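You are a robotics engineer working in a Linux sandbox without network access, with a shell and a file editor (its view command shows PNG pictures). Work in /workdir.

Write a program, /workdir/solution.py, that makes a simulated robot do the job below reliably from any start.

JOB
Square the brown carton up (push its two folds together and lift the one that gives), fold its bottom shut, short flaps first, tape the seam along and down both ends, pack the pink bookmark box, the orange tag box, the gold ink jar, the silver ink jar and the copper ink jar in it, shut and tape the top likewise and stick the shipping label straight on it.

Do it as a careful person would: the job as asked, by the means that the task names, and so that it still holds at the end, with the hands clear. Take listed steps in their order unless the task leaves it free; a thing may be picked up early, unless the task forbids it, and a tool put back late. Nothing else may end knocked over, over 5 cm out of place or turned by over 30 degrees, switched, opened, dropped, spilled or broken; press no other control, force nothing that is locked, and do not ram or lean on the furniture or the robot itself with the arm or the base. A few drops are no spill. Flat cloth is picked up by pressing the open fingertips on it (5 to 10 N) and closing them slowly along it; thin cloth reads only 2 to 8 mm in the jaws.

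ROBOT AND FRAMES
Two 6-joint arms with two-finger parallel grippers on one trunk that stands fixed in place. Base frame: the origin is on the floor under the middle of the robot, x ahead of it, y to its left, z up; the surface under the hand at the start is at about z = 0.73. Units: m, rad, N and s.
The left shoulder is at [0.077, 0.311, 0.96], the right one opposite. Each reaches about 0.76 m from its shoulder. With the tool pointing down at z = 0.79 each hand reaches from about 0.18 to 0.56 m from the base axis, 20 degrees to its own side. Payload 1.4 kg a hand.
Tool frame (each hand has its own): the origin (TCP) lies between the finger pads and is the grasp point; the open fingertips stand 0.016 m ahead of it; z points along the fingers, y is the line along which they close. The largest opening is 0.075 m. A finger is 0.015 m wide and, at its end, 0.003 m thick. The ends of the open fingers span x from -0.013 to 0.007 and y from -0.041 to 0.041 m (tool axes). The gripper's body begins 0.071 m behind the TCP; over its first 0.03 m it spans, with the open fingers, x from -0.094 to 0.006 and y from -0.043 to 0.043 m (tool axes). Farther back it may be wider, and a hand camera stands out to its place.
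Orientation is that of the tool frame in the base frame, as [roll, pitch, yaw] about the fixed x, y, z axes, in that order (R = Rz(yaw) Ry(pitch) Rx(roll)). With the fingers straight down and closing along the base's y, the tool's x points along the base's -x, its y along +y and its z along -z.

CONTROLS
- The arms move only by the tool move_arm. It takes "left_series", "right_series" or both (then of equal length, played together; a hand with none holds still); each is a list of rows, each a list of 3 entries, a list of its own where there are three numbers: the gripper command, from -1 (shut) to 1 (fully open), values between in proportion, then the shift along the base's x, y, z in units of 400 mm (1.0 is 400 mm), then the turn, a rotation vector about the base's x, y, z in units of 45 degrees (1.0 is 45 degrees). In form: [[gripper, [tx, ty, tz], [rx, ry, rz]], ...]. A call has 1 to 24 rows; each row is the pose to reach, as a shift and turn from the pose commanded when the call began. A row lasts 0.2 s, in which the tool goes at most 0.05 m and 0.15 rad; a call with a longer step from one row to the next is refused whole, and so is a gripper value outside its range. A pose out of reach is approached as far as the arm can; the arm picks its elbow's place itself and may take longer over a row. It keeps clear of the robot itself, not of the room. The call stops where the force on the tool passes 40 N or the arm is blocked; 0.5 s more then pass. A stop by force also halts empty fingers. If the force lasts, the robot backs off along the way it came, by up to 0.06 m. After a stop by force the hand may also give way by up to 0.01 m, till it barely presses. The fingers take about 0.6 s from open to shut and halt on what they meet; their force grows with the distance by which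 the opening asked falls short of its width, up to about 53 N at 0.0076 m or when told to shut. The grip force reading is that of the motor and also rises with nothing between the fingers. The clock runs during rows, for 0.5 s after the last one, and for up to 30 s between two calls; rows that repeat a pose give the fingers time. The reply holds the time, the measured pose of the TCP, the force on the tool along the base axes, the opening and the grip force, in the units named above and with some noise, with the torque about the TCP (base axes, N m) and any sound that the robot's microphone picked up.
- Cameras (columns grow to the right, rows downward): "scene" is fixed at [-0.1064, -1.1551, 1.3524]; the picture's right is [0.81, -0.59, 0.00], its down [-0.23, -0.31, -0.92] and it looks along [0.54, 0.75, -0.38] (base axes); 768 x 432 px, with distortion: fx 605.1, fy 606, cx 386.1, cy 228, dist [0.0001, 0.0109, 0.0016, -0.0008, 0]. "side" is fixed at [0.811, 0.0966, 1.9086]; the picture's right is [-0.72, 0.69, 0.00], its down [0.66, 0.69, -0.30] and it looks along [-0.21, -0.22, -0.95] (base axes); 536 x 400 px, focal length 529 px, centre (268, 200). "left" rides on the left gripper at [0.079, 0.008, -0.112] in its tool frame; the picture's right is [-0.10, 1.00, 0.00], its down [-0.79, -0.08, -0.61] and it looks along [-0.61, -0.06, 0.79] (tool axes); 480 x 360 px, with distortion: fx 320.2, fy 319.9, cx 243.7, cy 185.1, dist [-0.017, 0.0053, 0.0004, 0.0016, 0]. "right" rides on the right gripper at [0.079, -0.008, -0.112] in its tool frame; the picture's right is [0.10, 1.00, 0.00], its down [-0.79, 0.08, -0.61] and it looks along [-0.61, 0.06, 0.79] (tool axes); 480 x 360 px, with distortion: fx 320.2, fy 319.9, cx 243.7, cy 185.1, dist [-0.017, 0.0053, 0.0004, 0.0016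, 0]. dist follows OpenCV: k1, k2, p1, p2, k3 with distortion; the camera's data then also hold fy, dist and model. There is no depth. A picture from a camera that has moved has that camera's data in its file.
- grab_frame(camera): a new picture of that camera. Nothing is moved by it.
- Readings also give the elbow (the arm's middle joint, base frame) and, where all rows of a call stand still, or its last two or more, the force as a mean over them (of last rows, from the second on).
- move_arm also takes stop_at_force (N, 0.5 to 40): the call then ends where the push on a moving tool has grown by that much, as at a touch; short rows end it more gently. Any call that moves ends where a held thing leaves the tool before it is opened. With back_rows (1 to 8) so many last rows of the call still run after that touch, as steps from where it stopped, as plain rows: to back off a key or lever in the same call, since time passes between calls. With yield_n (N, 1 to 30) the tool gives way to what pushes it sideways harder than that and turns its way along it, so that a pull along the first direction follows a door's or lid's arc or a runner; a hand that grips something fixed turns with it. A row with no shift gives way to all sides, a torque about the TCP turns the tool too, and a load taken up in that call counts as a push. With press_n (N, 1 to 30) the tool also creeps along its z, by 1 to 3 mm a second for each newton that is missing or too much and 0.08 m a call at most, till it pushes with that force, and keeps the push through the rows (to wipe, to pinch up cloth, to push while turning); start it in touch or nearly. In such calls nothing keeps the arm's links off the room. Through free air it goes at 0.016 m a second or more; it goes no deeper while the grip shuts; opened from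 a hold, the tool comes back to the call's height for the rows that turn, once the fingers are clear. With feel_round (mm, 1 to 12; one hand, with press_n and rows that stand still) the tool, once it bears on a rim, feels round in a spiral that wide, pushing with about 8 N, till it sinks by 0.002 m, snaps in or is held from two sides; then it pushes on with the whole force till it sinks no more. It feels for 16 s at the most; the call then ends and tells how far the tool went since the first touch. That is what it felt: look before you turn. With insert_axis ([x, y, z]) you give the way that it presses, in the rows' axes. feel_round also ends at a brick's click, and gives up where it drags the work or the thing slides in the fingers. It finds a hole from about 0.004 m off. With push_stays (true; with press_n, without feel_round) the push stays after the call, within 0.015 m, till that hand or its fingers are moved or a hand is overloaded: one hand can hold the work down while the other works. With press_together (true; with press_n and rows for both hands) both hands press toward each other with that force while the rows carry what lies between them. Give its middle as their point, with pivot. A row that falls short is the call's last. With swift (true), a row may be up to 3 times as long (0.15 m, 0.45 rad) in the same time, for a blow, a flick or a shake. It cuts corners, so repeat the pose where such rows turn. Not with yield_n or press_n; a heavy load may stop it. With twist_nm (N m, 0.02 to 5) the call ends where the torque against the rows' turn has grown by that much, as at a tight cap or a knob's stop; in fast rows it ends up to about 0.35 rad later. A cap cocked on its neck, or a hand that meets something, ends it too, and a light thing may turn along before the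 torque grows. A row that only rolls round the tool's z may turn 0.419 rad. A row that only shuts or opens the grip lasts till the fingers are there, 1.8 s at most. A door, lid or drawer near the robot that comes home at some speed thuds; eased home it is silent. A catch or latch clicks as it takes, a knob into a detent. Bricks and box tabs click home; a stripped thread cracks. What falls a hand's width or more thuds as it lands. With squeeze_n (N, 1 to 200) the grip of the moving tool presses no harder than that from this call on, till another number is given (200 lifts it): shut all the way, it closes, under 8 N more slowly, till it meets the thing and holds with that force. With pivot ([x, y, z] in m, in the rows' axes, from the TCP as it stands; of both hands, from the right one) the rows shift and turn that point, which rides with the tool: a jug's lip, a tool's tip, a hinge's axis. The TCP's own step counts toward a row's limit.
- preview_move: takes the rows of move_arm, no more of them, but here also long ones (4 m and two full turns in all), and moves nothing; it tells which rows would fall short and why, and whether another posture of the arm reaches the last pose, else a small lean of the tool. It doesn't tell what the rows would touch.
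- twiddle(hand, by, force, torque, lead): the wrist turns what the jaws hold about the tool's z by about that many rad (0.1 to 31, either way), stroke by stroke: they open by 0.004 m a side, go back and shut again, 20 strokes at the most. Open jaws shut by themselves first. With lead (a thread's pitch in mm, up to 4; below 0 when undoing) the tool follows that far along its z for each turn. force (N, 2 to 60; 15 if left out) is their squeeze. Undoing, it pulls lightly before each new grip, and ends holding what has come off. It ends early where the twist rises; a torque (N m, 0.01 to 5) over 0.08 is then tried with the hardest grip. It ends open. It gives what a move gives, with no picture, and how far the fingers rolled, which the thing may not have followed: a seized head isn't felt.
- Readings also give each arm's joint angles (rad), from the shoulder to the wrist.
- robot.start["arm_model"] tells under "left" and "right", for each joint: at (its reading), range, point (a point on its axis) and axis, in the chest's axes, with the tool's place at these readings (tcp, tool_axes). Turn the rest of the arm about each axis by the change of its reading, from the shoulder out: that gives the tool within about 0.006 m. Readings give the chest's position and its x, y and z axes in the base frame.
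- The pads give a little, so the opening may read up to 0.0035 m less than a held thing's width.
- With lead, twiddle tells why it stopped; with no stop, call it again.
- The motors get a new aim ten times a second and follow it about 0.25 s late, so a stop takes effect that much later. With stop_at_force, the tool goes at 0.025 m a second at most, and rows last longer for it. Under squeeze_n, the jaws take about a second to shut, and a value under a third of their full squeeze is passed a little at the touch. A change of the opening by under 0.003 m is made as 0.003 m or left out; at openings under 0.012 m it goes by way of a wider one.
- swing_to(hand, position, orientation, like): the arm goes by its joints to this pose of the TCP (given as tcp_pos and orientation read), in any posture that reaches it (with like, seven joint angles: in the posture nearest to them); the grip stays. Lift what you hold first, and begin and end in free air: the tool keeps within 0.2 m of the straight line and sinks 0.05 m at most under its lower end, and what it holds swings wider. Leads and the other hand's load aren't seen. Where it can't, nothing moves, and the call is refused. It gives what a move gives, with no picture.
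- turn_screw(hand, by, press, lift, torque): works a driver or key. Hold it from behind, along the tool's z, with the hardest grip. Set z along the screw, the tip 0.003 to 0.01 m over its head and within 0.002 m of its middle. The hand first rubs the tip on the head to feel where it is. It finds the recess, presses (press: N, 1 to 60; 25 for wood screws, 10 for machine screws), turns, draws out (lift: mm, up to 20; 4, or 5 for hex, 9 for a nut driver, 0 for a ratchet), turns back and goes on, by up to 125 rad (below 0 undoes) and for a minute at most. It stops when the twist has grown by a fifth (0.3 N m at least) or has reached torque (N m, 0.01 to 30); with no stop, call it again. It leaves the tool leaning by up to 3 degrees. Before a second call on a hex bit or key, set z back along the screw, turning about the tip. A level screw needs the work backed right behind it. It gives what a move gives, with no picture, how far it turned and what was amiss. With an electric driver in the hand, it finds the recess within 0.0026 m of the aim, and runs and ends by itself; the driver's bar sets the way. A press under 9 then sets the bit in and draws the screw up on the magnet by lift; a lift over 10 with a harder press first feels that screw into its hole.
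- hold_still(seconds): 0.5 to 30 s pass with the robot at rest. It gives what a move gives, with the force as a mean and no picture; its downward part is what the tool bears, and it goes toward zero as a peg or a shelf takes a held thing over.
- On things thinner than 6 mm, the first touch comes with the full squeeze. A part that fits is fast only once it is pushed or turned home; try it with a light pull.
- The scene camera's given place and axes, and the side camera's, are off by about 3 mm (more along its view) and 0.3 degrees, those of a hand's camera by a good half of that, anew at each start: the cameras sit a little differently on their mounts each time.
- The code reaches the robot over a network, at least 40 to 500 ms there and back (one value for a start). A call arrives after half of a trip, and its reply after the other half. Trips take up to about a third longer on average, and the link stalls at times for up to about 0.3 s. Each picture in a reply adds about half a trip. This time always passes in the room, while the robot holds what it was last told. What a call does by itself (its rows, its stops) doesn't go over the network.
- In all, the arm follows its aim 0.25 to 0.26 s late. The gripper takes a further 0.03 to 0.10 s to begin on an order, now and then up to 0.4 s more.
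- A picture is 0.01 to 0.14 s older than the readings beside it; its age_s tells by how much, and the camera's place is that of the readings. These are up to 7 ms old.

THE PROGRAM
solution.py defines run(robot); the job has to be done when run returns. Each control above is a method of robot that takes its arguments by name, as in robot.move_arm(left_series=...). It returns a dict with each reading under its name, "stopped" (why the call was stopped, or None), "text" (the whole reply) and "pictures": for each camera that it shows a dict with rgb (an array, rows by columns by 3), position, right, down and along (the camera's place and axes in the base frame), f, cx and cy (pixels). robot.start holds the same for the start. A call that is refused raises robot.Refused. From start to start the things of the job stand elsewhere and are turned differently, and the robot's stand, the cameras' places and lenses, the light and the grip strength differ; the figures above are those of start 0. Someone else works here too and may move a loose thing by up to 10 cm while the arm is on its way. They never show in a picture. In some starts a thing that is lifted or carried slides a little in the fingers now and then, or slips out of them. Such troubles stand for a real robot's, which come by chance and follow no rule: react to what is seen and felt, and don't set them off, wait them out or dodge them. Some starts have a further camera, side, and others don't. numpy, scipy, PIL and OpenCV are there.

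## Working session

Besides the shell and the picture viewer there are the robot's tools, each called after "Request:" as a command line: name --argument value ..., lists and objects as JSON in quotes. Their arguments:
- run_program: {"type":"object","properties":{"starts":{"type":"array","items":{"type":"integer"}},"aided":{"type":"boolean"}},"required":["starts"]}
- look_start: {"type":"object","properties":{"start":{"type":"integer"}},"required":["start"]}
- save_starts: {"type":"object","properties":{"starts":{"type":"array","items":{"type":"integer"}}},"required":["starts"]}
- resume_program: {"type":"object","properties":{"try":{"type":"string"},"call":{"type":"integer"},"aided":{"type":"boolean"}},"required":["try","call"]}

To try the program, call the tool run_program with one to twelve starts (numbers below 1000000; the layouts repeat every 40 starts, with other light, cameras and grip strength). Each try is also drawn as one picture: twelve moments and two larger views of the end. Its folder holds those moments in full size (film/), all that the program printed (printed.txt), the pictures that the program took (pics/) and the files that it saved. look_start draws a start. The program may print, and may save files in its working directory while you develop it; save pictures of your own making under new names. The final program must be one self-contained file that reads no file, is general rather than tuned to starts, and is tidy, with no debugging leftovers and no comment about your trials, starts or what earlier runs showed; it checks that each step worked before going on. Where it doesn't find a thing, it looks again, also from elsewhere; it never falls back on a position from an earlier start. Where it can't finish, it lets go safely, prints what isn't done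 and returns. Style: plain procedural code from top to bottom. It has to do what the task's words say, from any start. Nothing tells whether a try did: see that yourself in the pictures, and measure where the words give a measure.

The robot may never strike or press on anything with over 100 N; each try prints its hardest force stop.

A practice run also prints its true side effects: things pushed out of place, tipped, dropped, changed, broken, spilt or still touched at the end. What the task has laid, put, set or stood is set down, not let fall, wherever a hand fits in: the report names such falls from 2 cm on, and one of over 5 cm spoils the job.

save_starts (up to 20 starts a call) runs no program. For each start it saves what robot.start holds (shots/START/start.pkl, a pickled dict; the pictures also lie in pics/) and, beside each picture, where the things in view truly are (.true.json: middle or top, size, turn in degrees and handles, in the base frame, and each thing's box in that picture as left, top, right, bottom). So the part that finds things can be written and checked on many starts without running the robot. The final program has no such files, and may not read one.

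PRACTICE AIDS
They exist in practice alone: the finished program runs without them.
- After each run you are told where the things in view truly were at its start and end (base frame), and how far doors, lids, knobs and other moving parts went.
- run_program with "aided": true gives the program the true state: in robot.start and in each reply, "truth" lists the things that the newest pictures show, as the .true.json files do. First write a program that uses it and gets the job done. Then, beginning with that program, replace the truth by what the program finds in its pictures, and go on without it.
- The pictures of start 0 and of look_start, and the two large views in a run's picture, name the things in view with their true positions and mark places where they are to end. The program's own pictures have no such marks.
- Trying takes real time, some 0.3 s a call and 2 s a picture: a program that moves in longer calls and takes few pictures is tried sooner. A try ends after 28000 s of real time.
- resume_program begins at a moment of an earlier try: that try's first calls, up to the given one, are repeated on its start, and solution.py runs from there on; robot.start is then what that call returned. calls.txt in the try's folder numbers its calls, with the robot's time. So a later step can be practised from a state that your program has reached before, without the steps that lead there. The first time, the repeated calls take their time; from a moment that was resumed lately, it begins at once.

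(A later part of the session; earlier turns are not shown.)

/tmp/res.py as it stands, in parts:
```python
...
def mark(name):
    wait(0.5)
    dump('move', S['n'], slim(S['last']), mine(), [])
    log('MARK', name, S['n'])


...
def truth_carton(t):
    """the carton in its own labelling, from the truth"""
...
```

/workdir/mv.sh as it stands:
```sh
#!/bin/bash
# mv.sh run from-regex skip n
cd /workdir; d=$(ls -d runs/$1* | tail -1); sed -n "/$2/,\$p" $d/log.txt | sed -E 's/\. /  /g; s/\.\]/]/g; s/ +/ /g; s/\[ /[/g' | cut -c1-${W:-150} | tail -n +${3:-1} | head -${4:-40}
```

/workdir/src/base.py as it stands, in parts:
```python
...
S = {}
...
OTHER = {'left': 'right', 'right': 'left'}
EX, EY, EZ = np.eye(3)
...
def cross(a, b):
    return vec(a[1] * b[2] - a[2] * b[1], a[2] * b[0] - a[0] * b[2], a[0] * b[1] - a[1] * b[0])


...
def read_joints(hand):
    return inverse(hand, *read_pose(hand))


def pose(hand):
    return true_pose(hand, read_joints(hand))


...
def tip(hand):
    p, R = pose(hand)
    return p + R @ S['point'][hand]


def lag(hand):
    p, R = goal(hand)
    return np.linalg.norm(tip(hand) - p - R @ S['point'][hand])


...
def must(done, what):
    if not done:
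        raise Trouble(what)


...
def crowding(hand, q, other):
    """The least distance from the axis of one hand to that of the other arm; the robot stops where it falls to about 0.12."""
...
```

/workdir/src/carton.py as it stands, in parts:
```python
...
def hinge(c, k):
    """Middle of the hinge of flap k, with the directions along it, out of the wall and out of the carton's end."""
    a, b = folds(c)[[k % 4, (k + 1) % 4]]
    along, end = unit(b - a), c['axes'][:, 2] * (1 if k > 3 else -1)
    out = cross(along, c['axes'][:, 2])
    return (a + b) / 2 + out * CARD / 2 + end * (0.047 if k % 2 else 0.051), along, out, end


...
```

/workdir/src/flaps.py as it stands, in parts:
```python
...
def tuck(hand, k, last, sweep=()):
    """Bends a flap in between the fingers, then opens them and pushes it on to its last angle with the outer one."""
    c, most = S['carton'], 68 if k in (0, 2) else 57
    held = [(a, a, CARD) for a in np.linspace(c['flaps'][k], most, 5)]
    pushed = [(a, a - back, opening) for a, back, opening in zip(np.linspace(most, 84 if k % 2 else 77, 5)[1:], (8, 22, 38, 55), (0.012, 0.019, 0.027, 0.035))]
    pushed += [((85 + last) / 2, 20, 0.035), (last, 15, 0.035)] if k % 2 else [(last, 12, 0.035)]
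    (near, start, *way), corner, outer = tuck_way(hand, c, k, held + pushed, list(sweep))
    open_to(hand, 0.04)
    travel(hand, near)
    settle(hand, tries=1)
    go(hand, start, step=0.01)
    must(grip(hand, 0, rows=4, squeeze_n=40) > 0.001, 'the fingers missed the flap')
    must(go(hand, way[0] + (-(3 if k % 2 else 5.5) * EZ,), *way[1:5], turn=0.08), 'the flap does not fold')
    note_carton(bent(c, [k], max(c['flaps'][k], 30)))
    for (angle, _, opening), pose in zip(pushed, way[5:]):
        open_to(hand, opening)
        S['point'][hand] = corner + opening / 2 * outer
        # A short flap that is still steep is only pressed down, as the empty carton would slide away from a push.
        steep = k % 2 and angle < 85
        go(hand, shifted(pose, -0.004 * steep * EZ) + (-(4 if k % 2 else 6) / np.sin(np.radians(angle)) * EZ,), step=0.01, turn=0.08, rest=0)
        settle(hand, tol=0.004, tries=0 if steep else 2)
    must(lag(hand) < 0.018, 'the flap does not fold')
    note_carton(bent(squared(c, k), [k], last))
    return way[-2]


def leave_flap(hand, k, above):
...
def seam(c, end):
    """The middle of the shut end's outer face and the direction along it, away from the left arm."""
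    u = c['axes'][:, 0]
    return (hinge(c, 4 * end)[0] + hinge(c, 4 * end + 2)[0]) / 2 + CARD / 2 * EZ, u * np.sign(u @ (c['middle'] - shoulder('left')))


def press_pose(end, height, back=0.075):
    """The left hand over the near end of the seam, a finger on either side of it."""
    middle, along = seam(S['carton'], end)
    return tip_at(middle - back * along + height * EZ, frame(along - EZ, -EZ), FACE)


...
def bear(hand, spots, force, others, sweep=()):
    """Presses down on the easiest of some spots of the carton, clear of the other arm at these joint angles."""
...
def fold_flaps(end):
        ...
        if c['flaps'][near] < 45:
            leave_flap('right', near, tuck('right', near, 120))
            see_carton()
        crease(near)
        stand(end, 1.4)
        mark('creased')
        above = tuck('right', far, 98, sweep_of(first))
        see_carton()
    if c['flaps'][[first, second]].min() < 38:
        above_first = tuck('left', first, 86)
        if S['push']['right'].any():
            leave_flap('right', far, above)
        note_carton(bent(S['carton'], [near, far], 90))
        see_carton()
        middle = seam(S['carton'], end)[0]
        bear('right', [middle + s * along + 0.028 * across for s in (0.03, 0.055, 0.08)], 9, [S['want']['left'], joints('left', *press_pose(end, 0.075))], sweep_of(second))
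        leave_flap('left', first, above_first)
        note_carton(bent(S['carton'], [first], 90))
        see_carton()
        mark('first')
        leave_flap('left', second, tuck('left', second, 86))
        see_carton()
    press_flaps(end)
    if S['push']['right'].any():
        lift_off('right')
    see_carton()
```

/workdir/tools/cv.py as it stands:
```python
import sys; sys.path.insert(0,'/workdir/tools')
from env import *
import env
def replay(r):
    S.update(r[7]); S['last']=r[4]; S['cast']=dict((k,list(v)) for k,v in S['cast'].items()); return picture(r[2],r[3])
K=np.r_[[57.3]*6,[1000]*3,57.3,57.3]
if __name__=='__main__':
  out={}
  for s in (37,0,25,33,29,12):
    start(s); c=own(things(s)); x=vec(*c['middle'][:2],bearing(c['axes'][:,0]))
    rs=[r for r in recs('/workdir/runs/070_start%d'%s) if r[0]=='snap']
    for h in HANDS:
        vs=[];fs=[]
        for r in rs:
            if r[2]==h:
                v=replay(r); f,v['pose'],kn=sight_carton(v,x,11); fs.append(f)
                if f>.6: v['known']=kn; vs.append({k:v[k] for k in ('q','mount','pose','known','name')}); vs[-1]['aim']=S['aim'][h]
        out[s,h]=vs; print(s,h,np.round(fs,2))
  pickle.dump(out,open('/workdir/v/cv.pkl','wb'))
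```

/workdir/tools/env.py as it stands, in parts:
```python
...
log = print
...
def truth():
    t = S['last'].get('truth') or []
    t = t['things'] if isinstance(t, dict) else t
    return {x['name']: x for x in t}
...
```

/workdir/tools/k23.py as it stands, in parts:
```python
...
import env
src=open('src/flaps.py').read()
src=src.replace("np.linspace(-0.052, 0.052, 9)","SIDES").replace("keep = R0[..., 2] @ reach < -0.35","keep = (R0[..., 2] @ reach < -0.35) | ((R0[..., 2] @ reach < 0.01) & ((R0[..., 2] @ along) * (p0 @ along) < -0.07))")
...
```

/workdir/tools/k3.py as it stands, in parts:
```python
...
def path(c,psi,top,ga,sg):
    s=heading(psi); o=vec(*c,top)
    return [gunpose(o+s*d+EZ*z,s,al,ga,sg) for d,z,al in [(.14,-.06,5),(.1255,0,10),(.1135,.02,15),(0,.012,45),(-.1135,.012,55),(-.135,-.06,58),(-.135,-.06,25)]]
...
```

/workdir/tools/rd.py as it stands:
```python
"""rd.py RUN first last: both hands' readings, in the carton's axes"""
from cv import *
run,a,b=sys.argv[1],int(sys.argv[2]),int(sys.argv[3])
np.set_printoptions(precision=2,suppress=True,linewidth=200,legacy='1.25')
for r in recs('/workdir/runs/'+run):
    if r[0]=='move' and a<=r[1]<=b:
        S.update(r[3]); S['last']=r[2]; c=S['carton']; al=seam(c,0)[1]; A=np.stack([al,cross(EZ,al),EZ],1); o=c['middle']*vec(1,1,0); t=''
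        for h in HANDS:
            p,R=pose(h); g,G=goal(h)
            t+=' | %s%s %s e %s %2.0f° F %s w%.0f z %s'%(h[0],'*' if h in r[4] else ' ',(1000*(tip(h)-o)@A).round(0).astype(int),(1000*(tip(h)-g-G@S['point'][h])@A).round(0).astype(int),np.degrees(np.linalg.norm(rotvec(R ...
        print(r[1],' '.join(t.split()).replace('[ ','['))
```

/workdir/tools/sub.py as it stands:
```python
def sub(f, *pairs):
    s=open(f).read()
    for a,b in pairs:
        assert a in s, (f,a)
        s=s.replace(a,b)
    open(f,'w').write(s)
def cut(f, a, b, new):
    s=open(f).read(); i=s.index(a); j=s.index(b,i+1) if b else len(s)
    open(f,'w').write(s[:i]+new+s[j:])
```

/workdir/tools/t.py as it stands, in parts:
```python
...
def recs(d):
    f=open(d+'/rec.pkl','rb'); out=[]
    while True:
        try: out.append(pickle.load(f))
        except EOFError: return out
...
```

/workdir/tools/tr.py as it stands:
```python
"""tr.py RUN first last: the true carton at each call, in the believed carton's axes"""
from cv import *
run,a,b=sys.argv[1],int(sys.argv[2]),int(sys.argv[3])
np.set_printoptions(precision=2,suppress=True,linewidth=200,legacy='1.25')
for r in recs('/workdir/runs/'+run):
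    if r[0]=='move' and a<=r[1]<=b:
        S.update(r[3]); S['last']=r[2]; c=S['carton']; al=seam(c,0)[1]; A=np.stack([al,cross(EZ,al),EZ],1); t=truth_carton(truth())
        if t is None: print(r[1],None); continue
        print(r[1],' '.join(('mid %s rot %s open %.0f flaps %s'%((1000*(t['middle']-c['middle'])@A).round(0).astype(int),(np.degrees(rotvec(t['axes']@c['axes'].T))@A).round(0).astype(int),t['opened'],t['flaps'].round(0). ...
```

```bash
cd /workdir/tools; python3 rd.py 109_start270 238 270 | cut -c1-200; python3 tr.py 109_start270 238 272 | cut -c1-110
```

```text
238 | l* [-93 -79 1013] e [-1 0 -1] 0° F [-2 2 0] w40 z [0.9 0. -0.4] | r [83 21 906] e [0 -3 -5] 1° F [1 1 12] w0 z [0.1 0.1 -1. ]
239 | l* [-91 -78 1013] e [0 1 -1] 0° F [-3 2 -2] w40 z [0.9 0. -0.4] | r [83 21 906] e [0 -3 -5] 1° F [1 2 12] w0 z [0.1 0.1 -1. ]
240 | l* [-79 -80 967] e [-2 -2 0] 1° F [0 -1 3] w40 z [0.9 -0. -0.4] | r [83 21 906] e [0 -3 -5] 1° F [2 2 12] w0 z [0.1 0.1 -1. ]
241 | l* [-78 -74 967] e [0 4 -1] 1° F [-3 1 4] w3 z [0.9 0. -0.4] | r [83 21 906] e [0 -3 -5] 1° F [3 2 12] w0 z [0.1 0.1 -1. ]
242 | l* [-79 -23 943] e [-1 -2 12] 3° F [-8 -2 12] w8 z [0.9 -0.4 -0.1] | r [83 20 906] e [0 -4 -5] 1° F [4 1 13] w0 z [0.1 0.1 -1. ]
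243 | l* [-82 -31 943] e [-2 -5 15] 3° F [-3 1 8] w13 z [0.9 -0.4 -0.2] | r [83 20 906] e [0 -4 -5] 1° F [3 1 12] w0 z [0.1 0.1 -1. ]
244 | l* [-81 -30 941] e [0 -3 12] 2° F [-9 1 12] w13 z [0.9 -0.4 -0.2] | r [83 20 906] e [0 -4 -5] 1° F [4 1 12] w0 z [0.1 0.1 -1. ]
245 | l* [-79 -33 947] e [2 -7 18] 4° F [-1 -1 2] w12 z [0.9 -0.4 -0.1] | r [82 22 908] e [-1 -2 -2] 1° F [0 0 3] w0 z [0.1 0.1 -1. ]
246 | l [-79 -34 948] e [0 -1 1] 0° F [1 -2 1] w12 z [0.9 -0.4 -0.1] | r* [83 21 906] e [0 -3 -5] 1° F [0 1 11] w0 z [0.1 0.1 -1. ]
247 | l* [-77 -32 936] e [3 -6 10] 2° F [-1 0 7] w20 z [0.9 -0.3 -0.2] | r [83 21 906] e [0 -3 -5] 1° F [-1 1 11] w0 z [0.1 0.1 -1. ]
248 | l* [-76 -33 941] e [4 -7 15] 3° F [0 -2 1] w20 z [0.9 -0.3 -0.2] | r [82 23 908] e [-1 -1 -2] 1° F [-1 0 3] w0 z [0.1 0.1 -1. ]
249 | l [-76 -33 942] e [0 -1 1] 0° F [1 -1 0] w20 z [0.9 -0.4 -0.2] | r* [83 22 906] e [0 -2 -5] 1° F [1 1 12] w0 z [0.1 0.1 -1. ]
250 | l* [-75 -36 942] e [5 -11 17] 4° F [-1 0 2] w27 z [0.9 -0.3 -0.3] | r [82 23 908] e [-1 0 -3] 1° F [0 0 4] w0 z [0.1 0.1 -1. ]
251 | l [-75 -37 943] e [0 -1 1] 0° F [1 -1 2] w27 z [0.9 -0.3 -0.3] | r* [82 22 905] e [-1 -1 -5] 1° F [1 2 11] w0 z [0.1 0.1 -1. ]
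252 | l* [-74 -40 940] e [6 -15 18] 5° F [-1 -1 1] w35 z [0.9 -0.2 -0.3] | r [82 24 908] e [-1 0 -3] 1° F [1 -1 4] w0 z [0.1 0.1 -1. ]
253 | l [-74 -40 940] e [0 -1 0] 0° F [0 -2 1] w35 z [0.9 -0.2 -0.3] | r* [82 22 906] e [0 -2 -5] 1° F [0 2 12] w0 z [0.1 0.1 -1. ]
254 | l* [-72 -42 937] e [8 -19 23] 6° F [-1 -1 3] w35 z [0.9 -0.1 -0.3] | r [82 24 908] e [-1 0 -3] 1° F [1 0 4] w0 z [0.1 0.1 -1. ]
255 | l [-72 -42 938] e [0 0 1] 0° F [-1 -1 0] w35 z [0.9 -0.1 -0.3] | r* [82 23 905] e [0 -1 -5] 1° F [1 1 9] w0 z [0.1 0.1 -1. ]
256 | l* [-82 -33 944] e [-2 -4 -8] 1° F [2 -1 -2] w35 z [0.9 -0.2 -0.4] | r [81 24 906] e [-2 0 -5] 1° F [0 1 10] w0 z [0.1 0.1 -1. ]
257 | l* [-77 -11 1009] e [0 10 -8] 2° F [0 1 -1] w35 z [0.9 -0.1 -0.4] | r [81 24 906] e [-2 0 -5] 1° F [-1 0 11] w0 z [0.1 0.1 -1. ]
259 | l* [-74 3 981] e [-3 9 -9] 3° F [-4 2 -2] w75 z [0.7 0. -0.7] | r [85 15 905] e [-2 -1 -5] 1° F [-2 0 12] w0 z [0.1 0.1 -1. ]
260 | l* [-72 -4 987] e [-1 2 -2] 1° F [0 0 -2] w75 z [0.7 -0. -0.7] | r [85 15 906] e [-2 -1 -5] 1° F [0 0 12] w0 z [0.1 0.1 -1. ]
261 | l* [-72 -5 987] e [-1 1 -2] 1° F [3 0 1] w75 z [0.7 0. -0.7] | r [85 15 906] e [-2 -1 -5] 1° F [0 0 12] w0 z [0.1 0.1 -1. ]
262 | l* [-74 -6 968] e [1 0 10] 1° F [2 0 2] w75 z [0.7 0. -0.7] | r [85 14 905] e [-2 -1 -6] 1° F [-1 0 12] w0 z [0.1 0.1 -1. ]
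263 | l* [-73 -4 949] e [3 -9 9] 2° F [2 -2 2] w75 z [0.7 -0. -0.7] | r [85 14 905] e [-2 -1 -6] 1° F [-1 0 12] w0 z [0.1 0.1 -1. ]
264 | l* [-72 1 936] e [4 -14 8] 3° F [2 -2 6] w68 z [0.7 -0. -0.7] | r [85 15 905] e [-2 -1 -6] 1° F [0 1 11] w0 z [0.1 0.1 -1. ]
265 | l* [-72 2 932] e [6 -16 14] 4° F [1 -2 8] w59 z [0.7 -0.1 -0.7] | r [86 15 905] e [-1 0 -5] 1° F [-1 1 10] w0 z [0.1 0.1 -1. ]
266 | l* [-69 3 924] e [11 -15 14] 5° F [-2 0 3] w50 z [0.7 -0.1 -0.7] | r [85 17 908] e [-1 2 -3] 1° F [1 0 4] w0 z [0.1 0.1 -1. ]
267 | l [-67 1 927] e [2 -2 2] 1° F [-1 -1 2] w50 z [0.8 -0.1 -0.7] | r* [86 15 905] e [-1 0 -5] 1° F [-1 0 9] w0 z [0.1 0.1 -1. ]
268 | l* [-64 1 925] e [16 -17 15] 6° F [-1 -2 2] w50 z [0.8 -0.1 -0.6] | r [85 17 908] e [-1 2 -3] 1° F [0 0 4] w0 z [0.1 0.1 -1. ]
269 | l [-63 0 926] e [1 -1 1] 0° F [-1 1 1] w50 z [0.8 -0.1 -0.6] | r* [86 16 906] e [-1 1 -5] 1° F [1 2 12] w0 z [0.1 0.1 -1. ]
270 | l [-63 0 926] e [1 -1 1] 0° F [-1 -1 1] w50 z [0.8 -0.1 -0.6] | r* [86 16 906] e [-1 1 -5] 1° F [1 1 12] w0 z [0.1 0.1 -1. ]
238 mid [-4 7 -1] rot [0 0 2] open 88 flaps [90 90 -1 94 2 0 0 0]  rx [-0.9  0.3 -0.1] lx [-0.4  0.  -0.9]
239 mid [-4 7 -1] rot [0 0 2] open 88 flaps [90 90 -1 94 2 0 0 0]  rx [-0.9  0.3 -0.1] lx [-0.4  0.  -0.9]
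240 mid [-4 7 -1] rot [0 0 2] open 88 flaps [90 90 -1 94 2 0 0 0]  rx [-0.9  0.3 -0.1] lx [-0.4  0.  -0.9]
241 mid [-4 7 -1] rot [0 0 2] open 88 flaps [90 90 -3 94 1 0 0 0]  rx [-0.9  0.3 -0.1] lx [-0.4  0.  -0.9]
242 mid [-4 6 -1] rot [0 0 1] open 88 flaps [90 90 50 94 2 0 0 0]  rx [-0.9  0.3 -0.1] lx [-0.4 -0.8 -0.4]
243 mid [-4 6 -1] rot [0 0 1] open 88 flaps [90 90 49 94 2 0 0 0]  rx [-0.9  0.3 -0.1] lx [-0.4 -0.8 -0.4]
244 mid [-4 6 -1] rot [0 0 1] open 88 flaps [90 90 49 94 2 0 0 0]  rx [-0.9  0.3 -0.1] lx [-0.4 -0.8 -0.4]
245 mid [-4 7 -1] rot [0 0 1] open 88 flaps [90 90 48 94 2 0 0 0]  rx [-0.9  0.3 -0.1] lx [-0.4 -0.8 -0.4]
246 mid [-4 8 -1] rot [0 0 1] open 88 flaps [90 90 47 94 2 0 0 0]  rx [-0.9  0.3 -0.1] lx [-0.4 -0.8 -0.4]
247 mid [-4 8 -1] rot [0 0 1] open 88 flaps [90 90 49 94 2 0 0 0]  rx [-0.9  0.3 -0.1] lx [-0.4 -0.7 -0.6]
248 mid [-4 8 -1] rot [0 0 1] open 88 flaps [90 90 47 94 2 0 0 0]  rx [-0.9  0.3 -0.1] lx [-0.4 -0.7 -0.6]
249 mid [-4 8 -1] rot [0 0 1] open 88 flaps [90 90 47 94 2 0 0 0]  rx [-0.9  0.3 -0.1] lx [-0.4 -0.7 -0.6]
250 mid [-4 9 -1] rot [0 0 1] open 88 flaps [90 90 42 94 2 0 0 0]  rx [-0.9  0.3 -0.1] lx [-0.4 -0.6 -0.7]
251 mid [-4 9 -1] rot [0 0 1] open 88 flaps [90 90 41 94 2 0 0 0]  rx [-0.9  0.3 -0.1] lx [-0.4 -0.6 -0.7]
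252 mid [-4 9 -1] rot [0 0 1] open 88 flaps [90 90 38 94 2 0 0 0]  rx [-0.9  0.3 -0.1] lx [-0.4 -0.4 -0.8]
253 mid [-4 9 -1] rot [0 0 1] open 88 flaps [90 90 37 94 2 0 0 0]  rx [-0.9  0.3 -0.1] lx [-0.4 -0.4 -0.8]
254 mid [-4 10 -1] rot [0 0 1] open 88 flaps [90 90 38 94 2 0 0 0]  rx [-0.9  0.3 -0.1] lx [-0.4 -0.2 -0.9]
255 mid [-4 10 -1] rot [0 0 1] open 88 flaps [90 90 37 94 2 0 0 0]  rx [-0.9  0.3 -0.1] lx [-0.4 -0.2 -0.9]
256 mid [-6 15 -1] rot [ 0 0 -2] open 88 flaps [90 90 32 94 2 0 0 0]  rx [-0.9  0.3 -0.1] lx [-0.4 -0.3 -0.8]
257 mid [-6 16 -1] rot [ 0 0 -2] open 88 flaps [90 90 27 94 3 0 0 0]  rx [-0.9  0.3 -0.1] lx [-0.4 -0.3 -0.8]
259 mid [-2 2 -1] rot [0 0 1] open 88 flaps [90 90 27 94 2 0 0 0]  rx [-1.   0.3 -0.1] lx [-0.7  0.  -0.7]
260 mid [-2 2 -1] rot [0 0 1] open 88 flaps [90 90 27 94 2 0 0 0]  rx [-1.   0.3 -0.1] lx [-0.7  0.  -0.7]
261 mid [-2 2 -1] rot [0 0 1] open 88 flaps [90 90 27 94 2 0 0 0]  rx [-1.   0.3 -0.1] lx [-0.7  0.  -0.7]
262 mid [-1 2 -1] rot [0 0 1] open 88 flaps [90 90 29 94 2 0 0 0]  rx [-1.   0.3 -0.1] lx [-0.7 -0.  -0.7]
263 mid [-1 2 -1] rot [0 0 1] open 88 flaps [90 90 36 94 2 0 0 0]  rx [-1.   0.3 -0.1] lx [-0.7 -0.  -0.7]
264 mid [-1 3 -1] rot [0 0 0] open 88 flaps [90 90 49 94 3 0 0 0]  rx [-1.   0.3 -0.1] lx [-0.7 -0.  -0.7]
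265 mid [-1 4 -1] rot [ 0 0 -1] open 88 flaps [90 90 53 94 3 0 0 0]  rx [-1.   0.3 -0.1] lx [-0.7 -0.  -0.7]
266 mid [-1 6 -1] rot [ 0 0 -1] open 88 flaps [90 90 66 94 3 0 0 0]  rx [-1.   0.3 -0.1] lx [-0.7 -0.  -0.7]
267 mid [-1 6 -1] rot [ 0 0 -1] open 88 flaps [90 90 62 94 3 0 0 0]  rx [-1.   0.3 -0.1] lx [-0.7 -0.  -0.8]
268 mid [-1 6 -1] rot [ 0 0 -1] open 88 flaps [90 90 64 94 3 0 0 0]  rx [-1.   0.3 -0.1] lx [-0.7 -0.  -0.8]
269 mid [-1 6 -1] rot [ 0 0 -1] open 88 flaps [90 90 62 94 3 0 0 0]  rx [-1.   0.3 -0.1] lx [-0.6 -0.  -0.8]
270 mid [-1 6 -1] rot [ 0 0 -1] open 88 flaps [90 90 62 94 3 0 0 0]  rx [-1.   0.3 -0.1] lx [-0.6 -0.  -0.8]
271 mid [ 1 5 -1] rot [ 0 0 -2] open 89 flaps [71 89 59 94 3 0 0 0]  rx [-1.   0.3 -0.1] lx [-0.6 -0.  -0.8]
272 mid [ 1 5 -1] rot [ 0 0 -2] open 89 flaps [71 89 58 94 3 0 0 0]  rx [-0.9  0.3 -0.1] lx [-0.6 -0.  -0.8]
```

```bash
cd /workdir; sed -n '/#241 /,/#270 /p' runs/109_start270/log.txt | sed -E 's/\. /  /g; s/\.\]/]/g; s/ +/ /g; s/\[ /[/g' | cut -c1-210 | grep -v " r \[" | head -50
```

```text
 #241 l [323 -209 967] e [3 3 -1] F [-2 2 4] w3.0/35 
 #242 l [356 -171 943] e [-2 -1 12] F [-7 4 12] w8.1/36 
 #243 l [348 -175 943] e [-4 -3 15] F [-1 3 8] w13.0/4 
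 #244 l [350 -174 941] e [-2 -2 12] F [-6 7 12] w13.2/5 
 #245 l [349 -178 947] e [-3 -6 18] F [-1 -0 2] w12.4/2 stopped in row 2 (left hand): the arm was blocked (hand on something o
 #247 l [351 -178 936] e [-2 -7 10] F [-1 1 7] w20.0/4 
 #248 l [351 -179 941] e [-1 -8 15] F [-1 -1 1] w19.7/2 stopped in row 2 (left hand): the arm was blocked (hand on something o
 #250 l [350 -182 942] e [-3 -11 17] F [-1 1 2] w27.0/1 stopped in row 4 (left hand): the arm was blocked (hand on something o
 #252 l [348 -186 940] e [-5 -16 18] F [-1 -0 1] w35.1/1 stopped in row 4 (left hand): the arm was blocked (hand on something o
 #254 l [349 -189 937] e [-6 -19 23] F [-2 -0 3] w35.1/1 stopped in row 4 (left hand): the arm was blocked (hand on something o
 #256 l [347 -176 944] e [-4 -2 -8] F [1 -2 -2] w35.1/1 
 #257 l [364 -162 1009] e [7 7 -8] F [1 0 -1] w34.8/0 
 see #258 0 ['sc'] found 0.71 [435 -192 857] yaw -45 open 90 [90 90 40 90 -4 3 3 0] ERR [-1 -3 1] rot [-0 0 -1] open 2 flaps [90 90 27 94 3 0 0 -0]
travel left 0.003 [0.042 0.023]
 #259 l [384 -138 981] e [4 9 -9] F [-2 4 -2] w74.8/0 
 #260 l [381 -145 987] e [1 2 -2] F [-0 0 -2] w74.8/0 
 #261 l [380 -146 987] e [-0 1 -2] F [2 -2 1] w74.8/0 
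 #262 l [379 -144 968] e [1 -0 10] F [1 -2 2] w74.8/0 
 press 0.048 [1 0 10]
 #263 l [380 -144 949] e [-4 -8 9] F [0 -3 2] w75.1/0 
 press 0.03 [2 -9 9]
 #264 l [385 -140 936] e [-6 -13 8] F [-0 -3 6] w68.0/0 
 press 0.018 [3 -9 8]
 #265 l [385 -140 932] e [-7 -16 14] F [-1 -2 8] w58.6/1 
 press 0.008 [3 -6 14]
 #266 l [388 -141 924] e [-3 -18 14] F [-2 1 3] w50.5/1 stopped in row 3 (left hand): the arm was blocked (hand on something o
 #268 l [390 -147 925] e [-1 -23 15] F [-2 -1 2] w50.5/1 stopped in row 4 (left hand): the arm was blocked (hand on something o
TROUBLE 269 the left hand cannot press there
```

```bash
cd /workdir/tools; cat > st.py <<'E'
"""st.py RUN n...: stop texts, joints and leads"""
from cv import *
np.set_printoptions(precision=0,suppress=True,linewidth=200,legacy='1.25')
run=sys.argv[1]; ns=[int(a) for a in sys.argv[2:]]
for r in recs('/workdir/runs/'+run):
    if r[0]=='move' and r[1] in ns:
        S.update(r[3]); S['last']=r[2]
        print(r[1],r[2]['stopped'])
        for h in r[4]: print('  ',h,'q',np.degrees(read_joints(h)),'aim-q',np.degrees(S['aim'][h]-read_joints(h)),'want-q',np.degrees(S['want'][h]-read_joints(h)),'push',S['push'][h],'crowd %.3f'%crowding(h,read_joints(h),read_joints(OTHER[h])))
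E
python3 st.py 109_start270 242 243 244 245 247 248 265 266; ls ../runs/109_start270/ ../runs/109_start270/pics | head -30 | tr '\n' ' '; grep -c . ../runs/109_start270/calls.txt
```

```text
242 None
   left q [-47.  32. 121. -53. -17. -68.] aim-q [ 1.  4.  2.  8. -1. -1.] want-q [ 0.  1. -1.  1. -1. -1.] push [ 0.  0. -6.] crowd 0.267
243 None
   left q [-48.  31. 121. -49. -17. -64.] aim-q [ 0.  2.  1. 11.  3.  4.] want-q [ 0.  1. -0.  2.  1.  1.] push [ 0.  0. -6.] crowd 0.269
244 None
   left q [-47.  31. 120. -49. -17. -63.] aim-q [ 0.  4.  1. 12.  4.  4.] want-q [ 0.  1. -0.  1.  1.  0.] push [ 0.  0. -6.] crowd 0.271
245 stopped in row 2 (left hand): the arm was blocked (hand on something outside); the commanded pose is now the measured one
   left q [-48.  31. 120. -49. -18. -64.] aim-q [ 1.  5.  1. 14.  5.  4.] want-q [0. 0. 1. 2. 2. 1.] push [ 0.  0. -6.] crowd 0.265
247 None
   left q [-49.  28. 118. -40. -12. -52.] aim-q [ 0.  1.  2. 10.  2.  3.] want-q [ 0. -0.  1.  1.  0.  1.] push [ 0.  0. -6.] crowd 0.274
248 stopped in row 2 (left hand): the arm was blocked (hand on something outside); the commanded pose is now the measured one
   left q [-49.  28. 118. -40. -13. -52.] aim-q [ 1.  2.  4. 12.  3.  3.] want-q [0. 0. 1. 2. 1. 0.] push [ 0.  0. -6.] crowd 0.270
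265 None
   left q [-53.  30.  84.  21.   4.  -9.] aim-q [ 1.  1.  3.  4. -0.  2.] want-q [1. 1. 1. 1. 2. 1.] push [ 0.  0. -6.] crowd 0.226
266 stopped in row 3 (left hand): the arm was blocked (hand on something outside); the commanded pose is now the measured one
   left q [-53.  30.  87.  17.   3.  -9.] aim-q [0. 3. 3. 8. 1. 2.] want-q [ 0.  1. -0.  3.  3.  1.] push [ 0.  0. -8.] crowd 0.233
../runs/109_start270/: calls.txt film film.png log.txt pics printed.txt rec.pkl solution.py  ../runs/109_start270/pics: 000_left.json 000_left.png 000_right.json 000_right.png 000_scene.json 000_scene.png 000_side.json 000_side.png 004_scene.json 004_scene.png 005_side.json 005_side.png 008_right.json 008_right.png 012_right.json 012_right.png 014_right.json 014_right.png 017_right.json 455
```

```bash
cd /workdir; ls runs/109_start270/pics | grep png | awk -F_ '$1>=225 && $1<=285' | tr '\n' ' '; python3 - <<'E'
from PIL import Image
import json
ims=[]
for n in ('236_scene','258_scene','280_left'):
    try:
        im=Image.open('/workdir/runs/109_start270/pics/%s.png'%n); print(im.size); ims.append(im)
    except Exception as e: print(e)
E
sed -n 1,30p tools/sn.py
```

```text
231_scene.png 232_left.png 248_scene.png 265_scene.png 272_scene.png [Errno 2] No such file or directory: '/workdir/runs/109_start270/pics/236_scene.png'
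[Errno 2] No such file or directory: '/workdir/runs/109_start270/pics/258_scene.png'
[Errno 2] No such file or directory: '/workdir/runs/109_start270/pics/280_left.png'
"""sn.py RUN name [n...] : raw snaps of a camera"""
import os
from cv import *
run,name=sys.argv[1:3]; ns=[int(a) for a in sys.argv[3:]]
ims=[]
for r in recs('/workdir/runs/'+run):
    if r[0]=='snap' and r[2] in name.split(',') and (not ns or r[1] in ns):
        im=r[3]['rgb'][...,::-1].copy(); cv2.putText(im,'%d %s'%(r[1],r[2]),(5,25),0,.8,(0,255,255),2); ims.append(im)
mosaic(ims,int(os.environ.get('C',3)),int(os.environ.get('W',420)))
```

```bash
cd /workdir/tools; C=2 W=768 python3 sn.py 109_start270 scene 236 258
```

```text
(no output)
```

View /workdir/v/a.png

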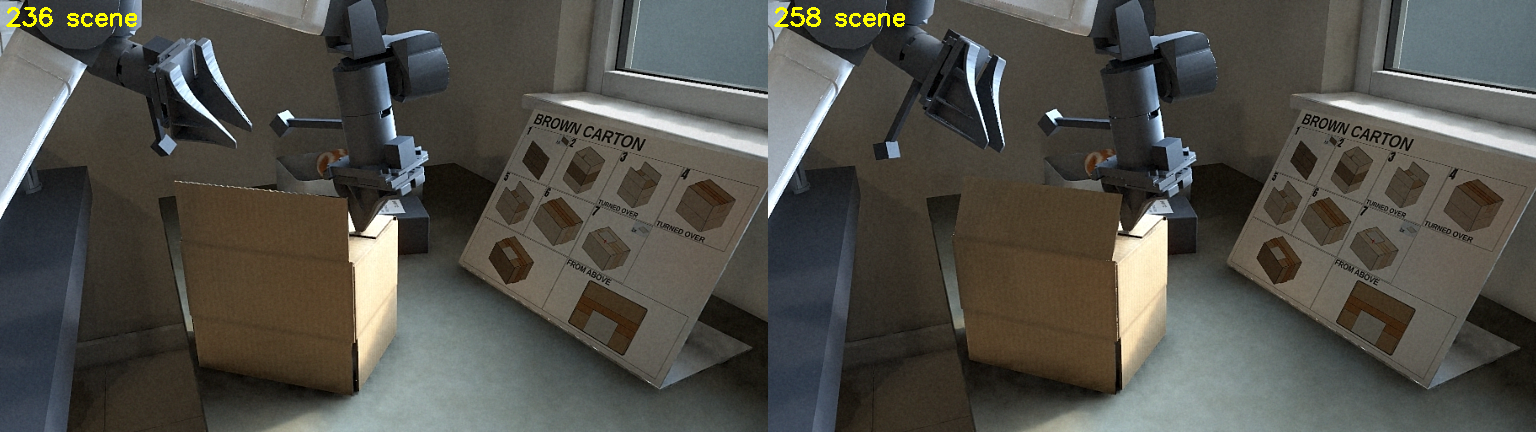

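```bash
cd /workdir; grep -n "TROUBLE" runs/109_start274/log.txt runs/103_start257/log.txt runs/109_start276/log.txt runs/109_start271/log.txt| cut -c1-150; cat > tools/fl2.py <<'E'
"""fl2.py RUNS: at the second long flap's tuck and at the press: the right hand's place from the true seam, and the flap's angle"""
from cv import *
import glob,os,re
np.set_printoptions(precision=1,suppress=True,linewidth=200,legacy='1.25')
for d in [d for a in sys.argv[1:] for d in sorted(glob.glob('/workdir/runs/'+a))]:
    L=open(d+'/log.txt').read()
    firsts=[int(x) for x in re.findall(r'MARK first (\d+)',L)]
    rs={r[1]:r for r in recs(d) if r[0]=='move'}
    for n in firsts:
        S.update(rs[n][3]); S['last']=rs[n][2]; c=S['carton']; end=int(hinge(c,4)[3][2]>0)
        t=truth_carton(truth())
        if t is None: continue
        m,al=seam(t,0) if hinge(t,0)[3][2]>0 else seam(t,1); A=np.stack([al,cross(EZ,al),EZ],1); mb=seam(c,end)[0]
        p,R=pose('right'); best=0; stops=0
        e=0 if hinge(t,0)[3][2]>0 else 4
        k=e+(0 if t['flaps'][e]<t['flaps'][e+2] else 2)
        seg=L[L.index('MARK first %d'%n):]; seg=seg[:seg.index('   press')] if '   press' in seg else seg
        ns=[int(x) for x in re.findall(r'#(\d+) l',seg)]
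        for j in ns:
            S['last']=rs[j][2]; u=truth_carton(truth())
            if u is not None: best=max(best,u['flaps'][k])
        S['last']=rs[n][2]
        print(os.path.basename(d),n,'end',end,'tip-true',(1000*(tip('right')-m)@A).round(0),'tip-believed',(1000*(tip('right')-mb)@A).round(0),'z',R[:,2]@A,'x',R[:,0]@A,'flap max %.0f'%best,'stops',seg.count('blocked'))
E
cd tools; python3 fl2.py '109_*' '103_start257' | sed -E 's/\. /  /g; s/\.\]/]/g; s/ +/ /g; s/\[ /[/g'
```

```text
runs/109_start274/log.txt:336:TROUBLE 201 the fingers missed the flap
runs/109_start274/log.txt:507:TROUBLE 326 the long flaps do not go down
runs/103_start257/log.txt:143:TROUBLE 76 the fold does not give
runs/103_start257/log.txt:467:TROUBLE 301 the long flaps do not go down
runs/109_start276/log.txt:529:TROUBLE 345 the tape does not run down both ends
runs/109_start276/log.txt:557:TROUBLE 363 the fingers missed the flap
runs/109_start276/log.txt:586:TROUBLE 382 the fingers missed the flap
runs/109_start271/log.txt:434:TROUBLE 285 a pose is out of the right arm's reach
runs/109_start271/log.txt:813:TROUBLE 522 the orange tag box was moved
109_start269 226 end 0 tip-true [79 9 -1] tip-believed [82 24 -2] z [-0 0.3 -0.9] x [0.7 -0.7 -0.3] flap max 80 stops 0
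109_start270 237 end 0 tip-true [87 11 -3] tip-believed [83 19 -4] z [0.1 0.1 -1 ] x [-0.9 0.4 -0.1] flap max 50 stops 5
109_start271 241 end 0 tip-true [81 4 -3] tip-believed [85 10 -4] z [0.1 0.3 -0.9] x [-0.2 -0.9 -0.3] flap max 80 stops 0
109_start271 803 end 1 tip-true [52 21 -4] tip-believed [56 25 -4] z [-0.2 0.3 -0.9] x [0.8 -0.6 -0.3] flap max 80 stops 1
109_start272 328 end 0 tip-true [88 16 -4] tip-believed [84 23 -5] z [0 0.3 -0.9] x [0.6 -0.8 -0.3] flap max 77 stops 0
109_start272 716 end 1 tip-true [82 25 -4] tip-believed [78 31 -5] z [0.3 0 -0.9] x [-0.8 0.5 -0.3] flap max 81 stops 0
109_start273 244 end 0 tip-true [82 6 -5] tip-believed [82 14 -6] z [0.1 0.1 -1 ] x [-1 0.1 -0.1] flap max 80 stops 0
109_start274 293 end 0 tip-true [57 6 -1] tip-believed [55 21 -3] z [-0 0.3 -0.9] x [-0.9 -0.4 -0.1] flap max 41 stops 2
109_start274 692 end 1 tip-true [78 24 -2] tip-believed [78 30 -2] z [0.1 0.1 -1 ] x [-1 0.1 -0.1] flap max 80 stops 0
109_start275 295 end 0 tip-true [79 22 -0] tip-believed [78 28 -1] z [0.2 0.2 -0.9] x [-0.9 -0.4 -0.3] flap max 79 stops 0
109_start275 695 end 1 tip-true [81 24 -1] tip-believed [79 28 -1] z [0.3 0 -0.9] x [-0.8 0.6 -0.2] flap max 81 stops 0
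109_start276 238 end 0 tip-true [83 -1 -3] tip-believed [82 11 -5] z [0.1 0.3 -0.9] x [-0.2 -0.9 -0.3] flap max 42 stops 3
109_start276 447 end 0 tip-true [82 15 -2] tip-believed [81 19 -3] z [0.2 0.2 -0.9] x [-0.9 -0.4 -0.3] flap max 81 stops 0
109_start276 859 end 1 tip-true [87 18 -4] tip-believed [86 22 -4] z [0.1 0.1 -1 ] x [-0.9 0.3 -0.1] flap max 82 stops 0
109_start277 243 end 0 tip-true [47 16 -4] tip-believed [53 23 -5] z [0 0.3 -0.9] x [-0.7 -0.7 -0.2] flap max 78 stops 0
109_start277 677 end 1 tip-true [76 27 -4] tip-believed [80 34 -5] z [0.1 0.1 -1 ] x [-0.9 -0.4 -0.2] flap max 81 stops 0
109_start278 278 end 0 tip-true [58 21 -3] tip-believed [56 20 -4] z [0.1 0.3 -0.9] x [-0.8 -0.5 -0.2] flap max 80 stops 0
109_start279 257 end 0 tip-true [81 19 -4] tip-believed [79 29 -5] z [0 0.3 -0.9] x [0.6 -0.8 -0.2] flap max 79 stops 0
109_start279 682 end 1 tip-true [79 24 -5] tip-believed [79 32 -6] z [0.1 0.1 -1 ] x [-1 -0.1 -0.1] flap max 79 stops 0
109_start283 221 end 0 tip-true [79 22 -0] tip-believed [86 18 -1] z [0.1 0.1 -1 ] x [-0.9 0.3 -0.1] flap max 80 stops 0
109_start283 633 end 1 tip-true [77 38 1] tip-believed [82 35 0] z [-0.2 0.3 -0.9] x [0.8 -0.6 -0.3] flap max 81 stops 1
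103_start257 270 end 0 tip-true [83 2 -5] tip-believed [80 15 -6] z [0.1 0.1 -1 ] x [-1 0.2 -0.1] flap max 48 stops 4
103_start257 662 end 1 tip-true [83 22 -4] tip-believed [81 29 -5] z [0.1 0.1 -1 ] x [-0.8 -0.5 -0.2] flap max 81 stops 0
```

```bash
cd /workdir/tools; python3 rd.py 109_start276 226 238 | cut -c1-160; python3 tr.py 109_start276 226 238 | cut -c1-80; grep "see #2[23]" ../runs/109_start276/log.txt | sed -E 's/\. /  /g; s/\.\]/]/g; s/ +/ /g; s/\[ /[/g'
```

```text
226 | l* [-80 26 918] e [0 3 4] 1° F [-1 -1 8] w36 z [0.9 0.1 -0.4] | r [60 -19 894] e [-4 -4 -5] 2° F [1 -1 3] w35 z [0.2 0.4 -0.9]
227 | l* [-80 24 914] e [0 1 0] 1° F [-6 2 8] w36 z [0.9 0.1 -0.4] | r [60 -19 894] e [-4 -4 -5] 2° F [0 -1 3] w35 z [0.2 0.4 -0.9]
228 | l [-80 24 914] e [0 1 0] 1° F [-5 1 8] w36 z [0.9 0.1 -0.4] | r* [67 -16 931] e [-2 -1 -4] 1° F [0 0 -3] w35 z [0.3 0.4 -0.9]
229 | l [-80 23 914] e [0 0 0] 1° F [-4 1 9] w36 z [0.9 0.1 -0.4] | r* [61 -7 1008] e [-1 2 0] 1° F [-2 -2 -3] w35 z [0.3 0.4 -0.8]
231 | l [-73 44 914] e [0 0 0] 1° F [-6 2 8] w36 z [0.9 -0. -0.4] | r* [80 19 946] e [-2 0 -1] 0° F [-3 -3 -2] w0 z [0.1 0.3 -0.9]
232 | l [-73 44 914] e [0 0 0] 1° F [-5 1 7] w36 z [0.9 -0. -0.4] | r* [82 17 947] e [-1 -2 0] 1° F [-4 -2 -2] w0 z [0.1 0.3 -0.9]
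233 | l [-73 44 909] e [0 0 -5] 1° F [0 2 6] w37 z [0.9 -0. -0.4] | r* [82 17 921] e [-1 -2 5] 1° F [1 2 7] w0 z [0.1 0.3 -0.9]
234 | l [-75 41 903] e [-2 -3 -11] 3° F [-2 0 6] w36 z [0.9 -0. -0.4] | r* [81 14 905] e [-1 -5 -7] 1° F [-2 -1 6] w0 z [0.1 0.3 -0.9]
235 | l* [-74 48 945] e [-1 -2 -7] 1° F [0 0 -3] w36 z [0.9 0. -0.4] | r [81 14 906] e [-1 -5 -7] 1° F [-1 0 8] w0 z [0.1 0.3 -0.9]
236 | l* [-72 42 1014] e [1 0 -1] 0° F [0 -1 -2] w36 z [0.9 0. -0.4] | r [81 14 906] e [-1 -5 -7] 1° F [-2 -1 8] w0 z [0.1 0.3 -0.9]
238 | l [-72 42 1014] e [0 1 -2] 1° F [0 0 -2] w36 z [0.9 0. -0.4] | r [81 13 906] e [-1 -5 -7] 1° F [-1 -1 8] w0 z [0.1 0.3 -0.9]
226 mid [-5 -2 -1] rot [0 0 8] open 87 flaps [67 98 -2 92 0 0 0 0]  rx [ 0.1 -0.
227 mid [-5 -2 -1] rot [0 0 8] open 87 flaps [72 98 -2 92 0 0 0 0]  rx [ 0.1 -0.
228 mid [-5 -2 -1] rot [0 0 8] open 87 flaps [72 89 -2 92 0 0 0 0]  rx [ 0.1 -0.
229 mid [-5 -2 -1] rot [0 0 8] open 87 flaps [72 89 -2 92 0 0 0 0]  rx [ 0.1 -0.
231 mid [-1 11 -1] rot [0 0 2] open 87 flaps [73 89 -2 92 0 0 0 0]  rx [-0.2 -0.
232 mid [-1 11 -1] rot [0 0 2] open 87 flaps [73 89 -2 92 0 0 0 0]  rx [-0.2 -0.
233 mid [-2 13 -1] rot [0 0 2] open 87 flaps [79 89 -2 92 0 0 0 0]  rx [-0.2 -0.
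234 mid [-2 12 -1] rot [0 0 2] open 87 flaps [90 90 -2 97 0 0 0 0]  rx [-0.2 -0.
235 mid [-2 13 -1] rot [0 0 2] open 88 flaps [90 90 -1 92 0 0 0 0]  rx [-0.2 -0.
236 mid [-2 13 -1] rot [0 0 2] open 88 flaps [90 90 -1 92 0 0 0 0]  rx [-0.2 -0.
238 mid [-2 12 -1] rot [0 0 2] open 87 flaps [90 90 -1 92 0 0 0 0]  rx [-0.2 -0.
 see #230 0 ['sc'] found 0.84 [427 -208 857] yaw -39 open 90 [86 90 -1 90 1 1 8 -0] ERR [-6 -9 1] rot [-0 -0 -2] open 3 flaps [72 89 -2 92 0 0 0 -0]
 see #237 0 ['sc'] found 0.81 [428 -207 857] yaw -39 open 90 [90 90 -0 90 1 1 8 0] ERR [-6 -11 1] rot [-0 0 -2] open 2 flaps [90 90 -1 92 0 0 0 -0]
```

```bash
cd /workdir/tools; python3 rd.py 109_start270 304 309 | cut -c1-90; python3 tr.py 109_start270 304 309 | cut -c1-120; echo; python3 rd.py 109_start274 195 202 | cut -c1-170; python3 tr.py 109_start274 195 202 | cut -c1-120; grep -B8 "TROUBLE 201" ../runs/109_start274/log.txt | grep -v "^  #" | sed -E 's/\. /  /g; s/\.\]/]/g; s/ +/ /g; s/\[ /[/g'
```

```text
304 | l* [-443 338 984] e [-4 3 -6] 2° F [3 2 1] w0 z [0.2 0.4 -0.9] | r [144 -5 906] e [0
305 | l* [-99 0 967] e [-6 8 -2] 3° F [-1 1 3] w40 z [0.9 0.3 -0.2] | r [145 -6 905] e [1 
306 | l* [-94 -8 968] e [-1 1 -1] 1° F [-3 2 0] w40 z [0.9 0.3 -0.2] | r [145 -6 905] e [1
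307 | l* [-75 22 955] e [4 -7 12] 3° F [-1 -2 5] w40 z [1. 0.2 -0.1] | r [145 -6 905] e [1
308 | l* [-75 21 950] e [3 -7 8] 3° F [0 -1 2] w0 z [1. 0.2 -0.1] | r [145 -6 905] e [1 -2
309 | l [-75 21 950] e [3 -7 8] 2° F [-1 -1 3] w0 z [1. 0.2 -0.2] | r* [145 -6 905] e [1 -
304 mid [ 2 -4 -1] rot [0 0 0] open 91 flaps [52 86 33 94 1 0 1 0]  rx [-0.9  0.1  0.4] lx [-0.5 -0.7 -0.4]
305 mid [ -1 -17 -1] rot [0 0 5] open 91 flaps [58 87 33 94 1 0 1 0]  rx [-0.9  0.1  0.4] lx [-0.4  0.8 -0.5]
306 mid [ 2 -20 -1] rot [0 0 6] open 91 flaps [57 87 33 94 1 0 1 0]  rx [-0.9  0.1  0.4] lx [-0.3  0.8 -0.5]
307 mid [21 4 -1] rot [0 0 1] open 91 flaps [67 88 33 94 1 0 1 0]  rx [-0.9  0.1  0.4] lx [-0.3  0.8 -0.6]
308 mid [20 5 -1] rot [0 0 1] open 91 flaps [56 87 33 94 1 0 1 0]  rx [-0.9  0.1  0.4] lx [-0.3  0.8 -0.6]
309 mid [20 5 -1] rot [0 0 1] open 91 flaps [57 87 33 94 1 0 1 0]  rx [-0.9  0.1  0.4] lx [-0.3  0.8 -0.6]

196 | l* [-503 354 989] e [-3 1 -1] 1° F [1 3 2] w0 z [0.2 0.4 -0.9] | r [-105 -24 974] e [-1 0 0] 0° F [0 0 -1] w75 z [0. 0.3 -1. ]
197 | l [-503 355 989] e [-3 2 -1] 1° F [2 2 2] w0 z [0.2 0.4 -0.9] | r [-105 -24 974] e [-1 0 0] 0° F [1 -1 -1] w75 z [0. 0.3 -1. ]
198 | l [-503 355 989] e [-3 1 -1] 1° F [1 2 1] w0 z [0.2 0.4 -0.9] | r* [111 -65 1006] e [1 -1 -3] 1° F [1 1 2] w40 z [0. 0.9 -0.3]
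199 | l [-503 355 989] e [-3 1 -1] 1° F [1 2 1] w0 z [0.2 0.4 -0.9] | r* [111 -64 1008] e [1 0 -1] 0° F [3 0 1] w40 z [0. 0.9 -0.3]
200 | l [-503 355 989] e [-3 1 -1] 1° F [2 3 1] w0 z [0.2 0.4 -0.9] | r* [115 -47 984] e [5 3 20] 4° F [1 -1 6] w40 z [0. 1. -0.3]
201 | l [-503 355 989] e [-3 1 -1] 1° F [1 2 2] w0 z [0.2 0.4 -0.9] | r* [116 -46 983] e [5 4 19] 4° F [0 -2 6] w0 z [0. 1. -0.3]
202 | l [-503 355 989] e [-3 1 -1] 1° F [1 2 2] w0 z [0.2 0.4 -0.9] | r* [116 -46 983] e [5 4 19] 4° F [-1 -2 6] w0 z [0. 1. -0.3]
196 mid [ 1 7 -1] rot [0 0 0] open 87 flaps [ 0 0 1 123 0 0 1 0]  rx [-0.  -1.  -0.3] lx [-0.5 -0.8 -0.4]
197 mid [ 1 7 -1] rot [0 0 0] open 87 flaps [ 0 0 1 123 0 0 1 0]  rx [-0.  -1.  -0.3] lx [-0.4 -0.8 -0.4]
198 mid [ 1 7 -1] rot [0 0 0] open 87 flaps [ 0 0 1 123 0 0 1 0]  rx [-0.  -0.3 -0.9] lx [-0.5 -0.8 -0.4]
199 mid [ 1 7 -1] rot [0 0 0] open 87 flaps [ 0 0 1 123 0 0 1 0]  rx [-0.  -0.3 -0.9] lx [-0.5 -0.8 -0.4]
200 mid [ 5 11 2] rot [ 0 2 -1] open 88 flaps [ 0 0 7 94 0 0 -1 0]  rx [ 0.  -0.3 -1. ] lx [-0.5 -0.8 -0.4]
201 mid [16 11 10] rot [ 0 6 -1] open 88 flaps [ 0 0 7 93 0 0 -1 0]  rx [ 0.  -0.3 -1. ] lx [-0.4 -0.8 -0.4]
202 mid [16 11 10] rot [ 0 6 -1] open 88 flaps [ 0 0 7 93 0 0 -1 0]  rx [ 0.  -0.3 -1. ] lx [-0.4 -0.8 -0.4]
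MARK creased 197
tuck 1 cost 25.2 [0 25 0 0 0 3 8 7 6 5 5 6 6 0]
travel right 0.003 [0.037 0.019]
TROUBLE 201 the fingers missed the flap
```

```bash
cd /workdir; cat > /tmp/e.py <<'E'
exec(open('tools/sub.py').read())
sub('src/flaps.py',("""    if c['flaps'][[first, second]].min() < 38:
        above_first""","""    if c['flaps'][first] < 38:
        above_first"""),
("""        middle = seam(S['carton'], end)[0]
        bear('right', [middle + s * along + 0.028 * across for s in (0.03, 0.055, 0.08)], 9,""","""        middle, along = seam(S['carton'], end)
        bear('right', [middle + s * along + (0.031 if end else 0.036) * cross(EZ, along) for s in (0.03, 0.055, 0.08)], 10,
            """),
("""        mark('first')
        leave_flap('left', second""","""        mark('first')
    if c['flaps'][second] < 38:
        leave_flap('left', second"""),
("""    must(lag(hand) < 0.018, 'the flap does not fold')""","""    must(np.linalg.norm(tip(hand) - pose[0] - pose[1] @ S['point'][hand]) < 0.018, 'the flap does not fold')"""))
E
python3 /tmp/e.py; ./mv.sh 109_start276 'MARK first' 1 130 | grep -v "^ #\|travel\|aim" | cut -c1-150| head -64
```

```text
MARK first 238
tuck 2 cost 3.6 [4 0 0 0 0 0 0 0 0 0 0 0 0]
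 see #261 0 ['sc'] found 0.80 [441 -192 857] yaw -48 open 90 [90 90 33 90 1 1 1 2] ERR [-4 -4 1] rot [0 -0 -2] open 2 flaps [90 90 22 92 0 0 0 -0]
 press 0.048 [-1 3 -1]
 press 0.03 [-8 -2 -5]
 press 0.018 [-12 1 -24]
 press 0.008 [-7 4 -15]
 press 0 [-7 8 -9]
 press 0 [-7 7 -10]
 see #273 0 ['sc', 'ri'] found 0.60 [442 -200 857] yaw -48 open 90 [90 90 90 90 1 1 4 1] ERR [-4 -6 1] rot [-0 -0 -2] open 2 flaps [90 90 19 92 0 0 0 
 see #274 1 ['sc', 'ri', 'si'] found 0.67 [447 -194 857] yaw -48 open 90 [90 90 90 90 5 0 2 2] ERR [0 1 1] rot [-0 -0 -2] open 2 flaps [90 90 19 92 0 
MARK shut 275
 fit gun [0.449 -0.5615 45.6421] found 0.76 doubt 1.8 [('right', 1173)] ERR -3 1 -0
 off 4 [6 -1 -7]
 off 19 [3 -2 -9]
 off 31 [3 -2 -2]
 edge -18 past -25 sunk -4 False
 edge -13 past -20 sunk -3 False
 edge -9 past -20 sunk -4 False
 edge -4 past -9 sunk -3 False
 edge 0 past -7 sunk -5 True
 edge 5 past -0 sunk -1 True
 edge 9 past 6 sunk 27 True
 off 7 [-12 -4 -1]
 off 16 [-3 -3 -1]
 off 35 [12 -3 0]
 off 70 [18 -3 0]
 off 113 [13 -3 1]
bear left cost 2.2
MARK steady 311
 off 143 [4 -2 3]
 off 173 [4 -2 5]
 off 198 [8 -3 4]
 edge -18 past -26 sunk -4 False
 edge -13 past -23 sunk -3 False
 edge -9 past -21 sunk -3 False
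 edge -4 past -16 sunk -3 False
 edge 0 past 7 sunk 19 False
 near 0.009 [10 -10 -1] F [-3 1 -3]
 near 0.015 [9 -9 -0] F [-3 -0 -2]
 near 0.025 [9 -9 1] F [-3 -1 -2]
 near 0.037 [9 -9 2] F [-4 0 -2]
 near 0.05 [9 -8 2] F [-4 0 -2]
```

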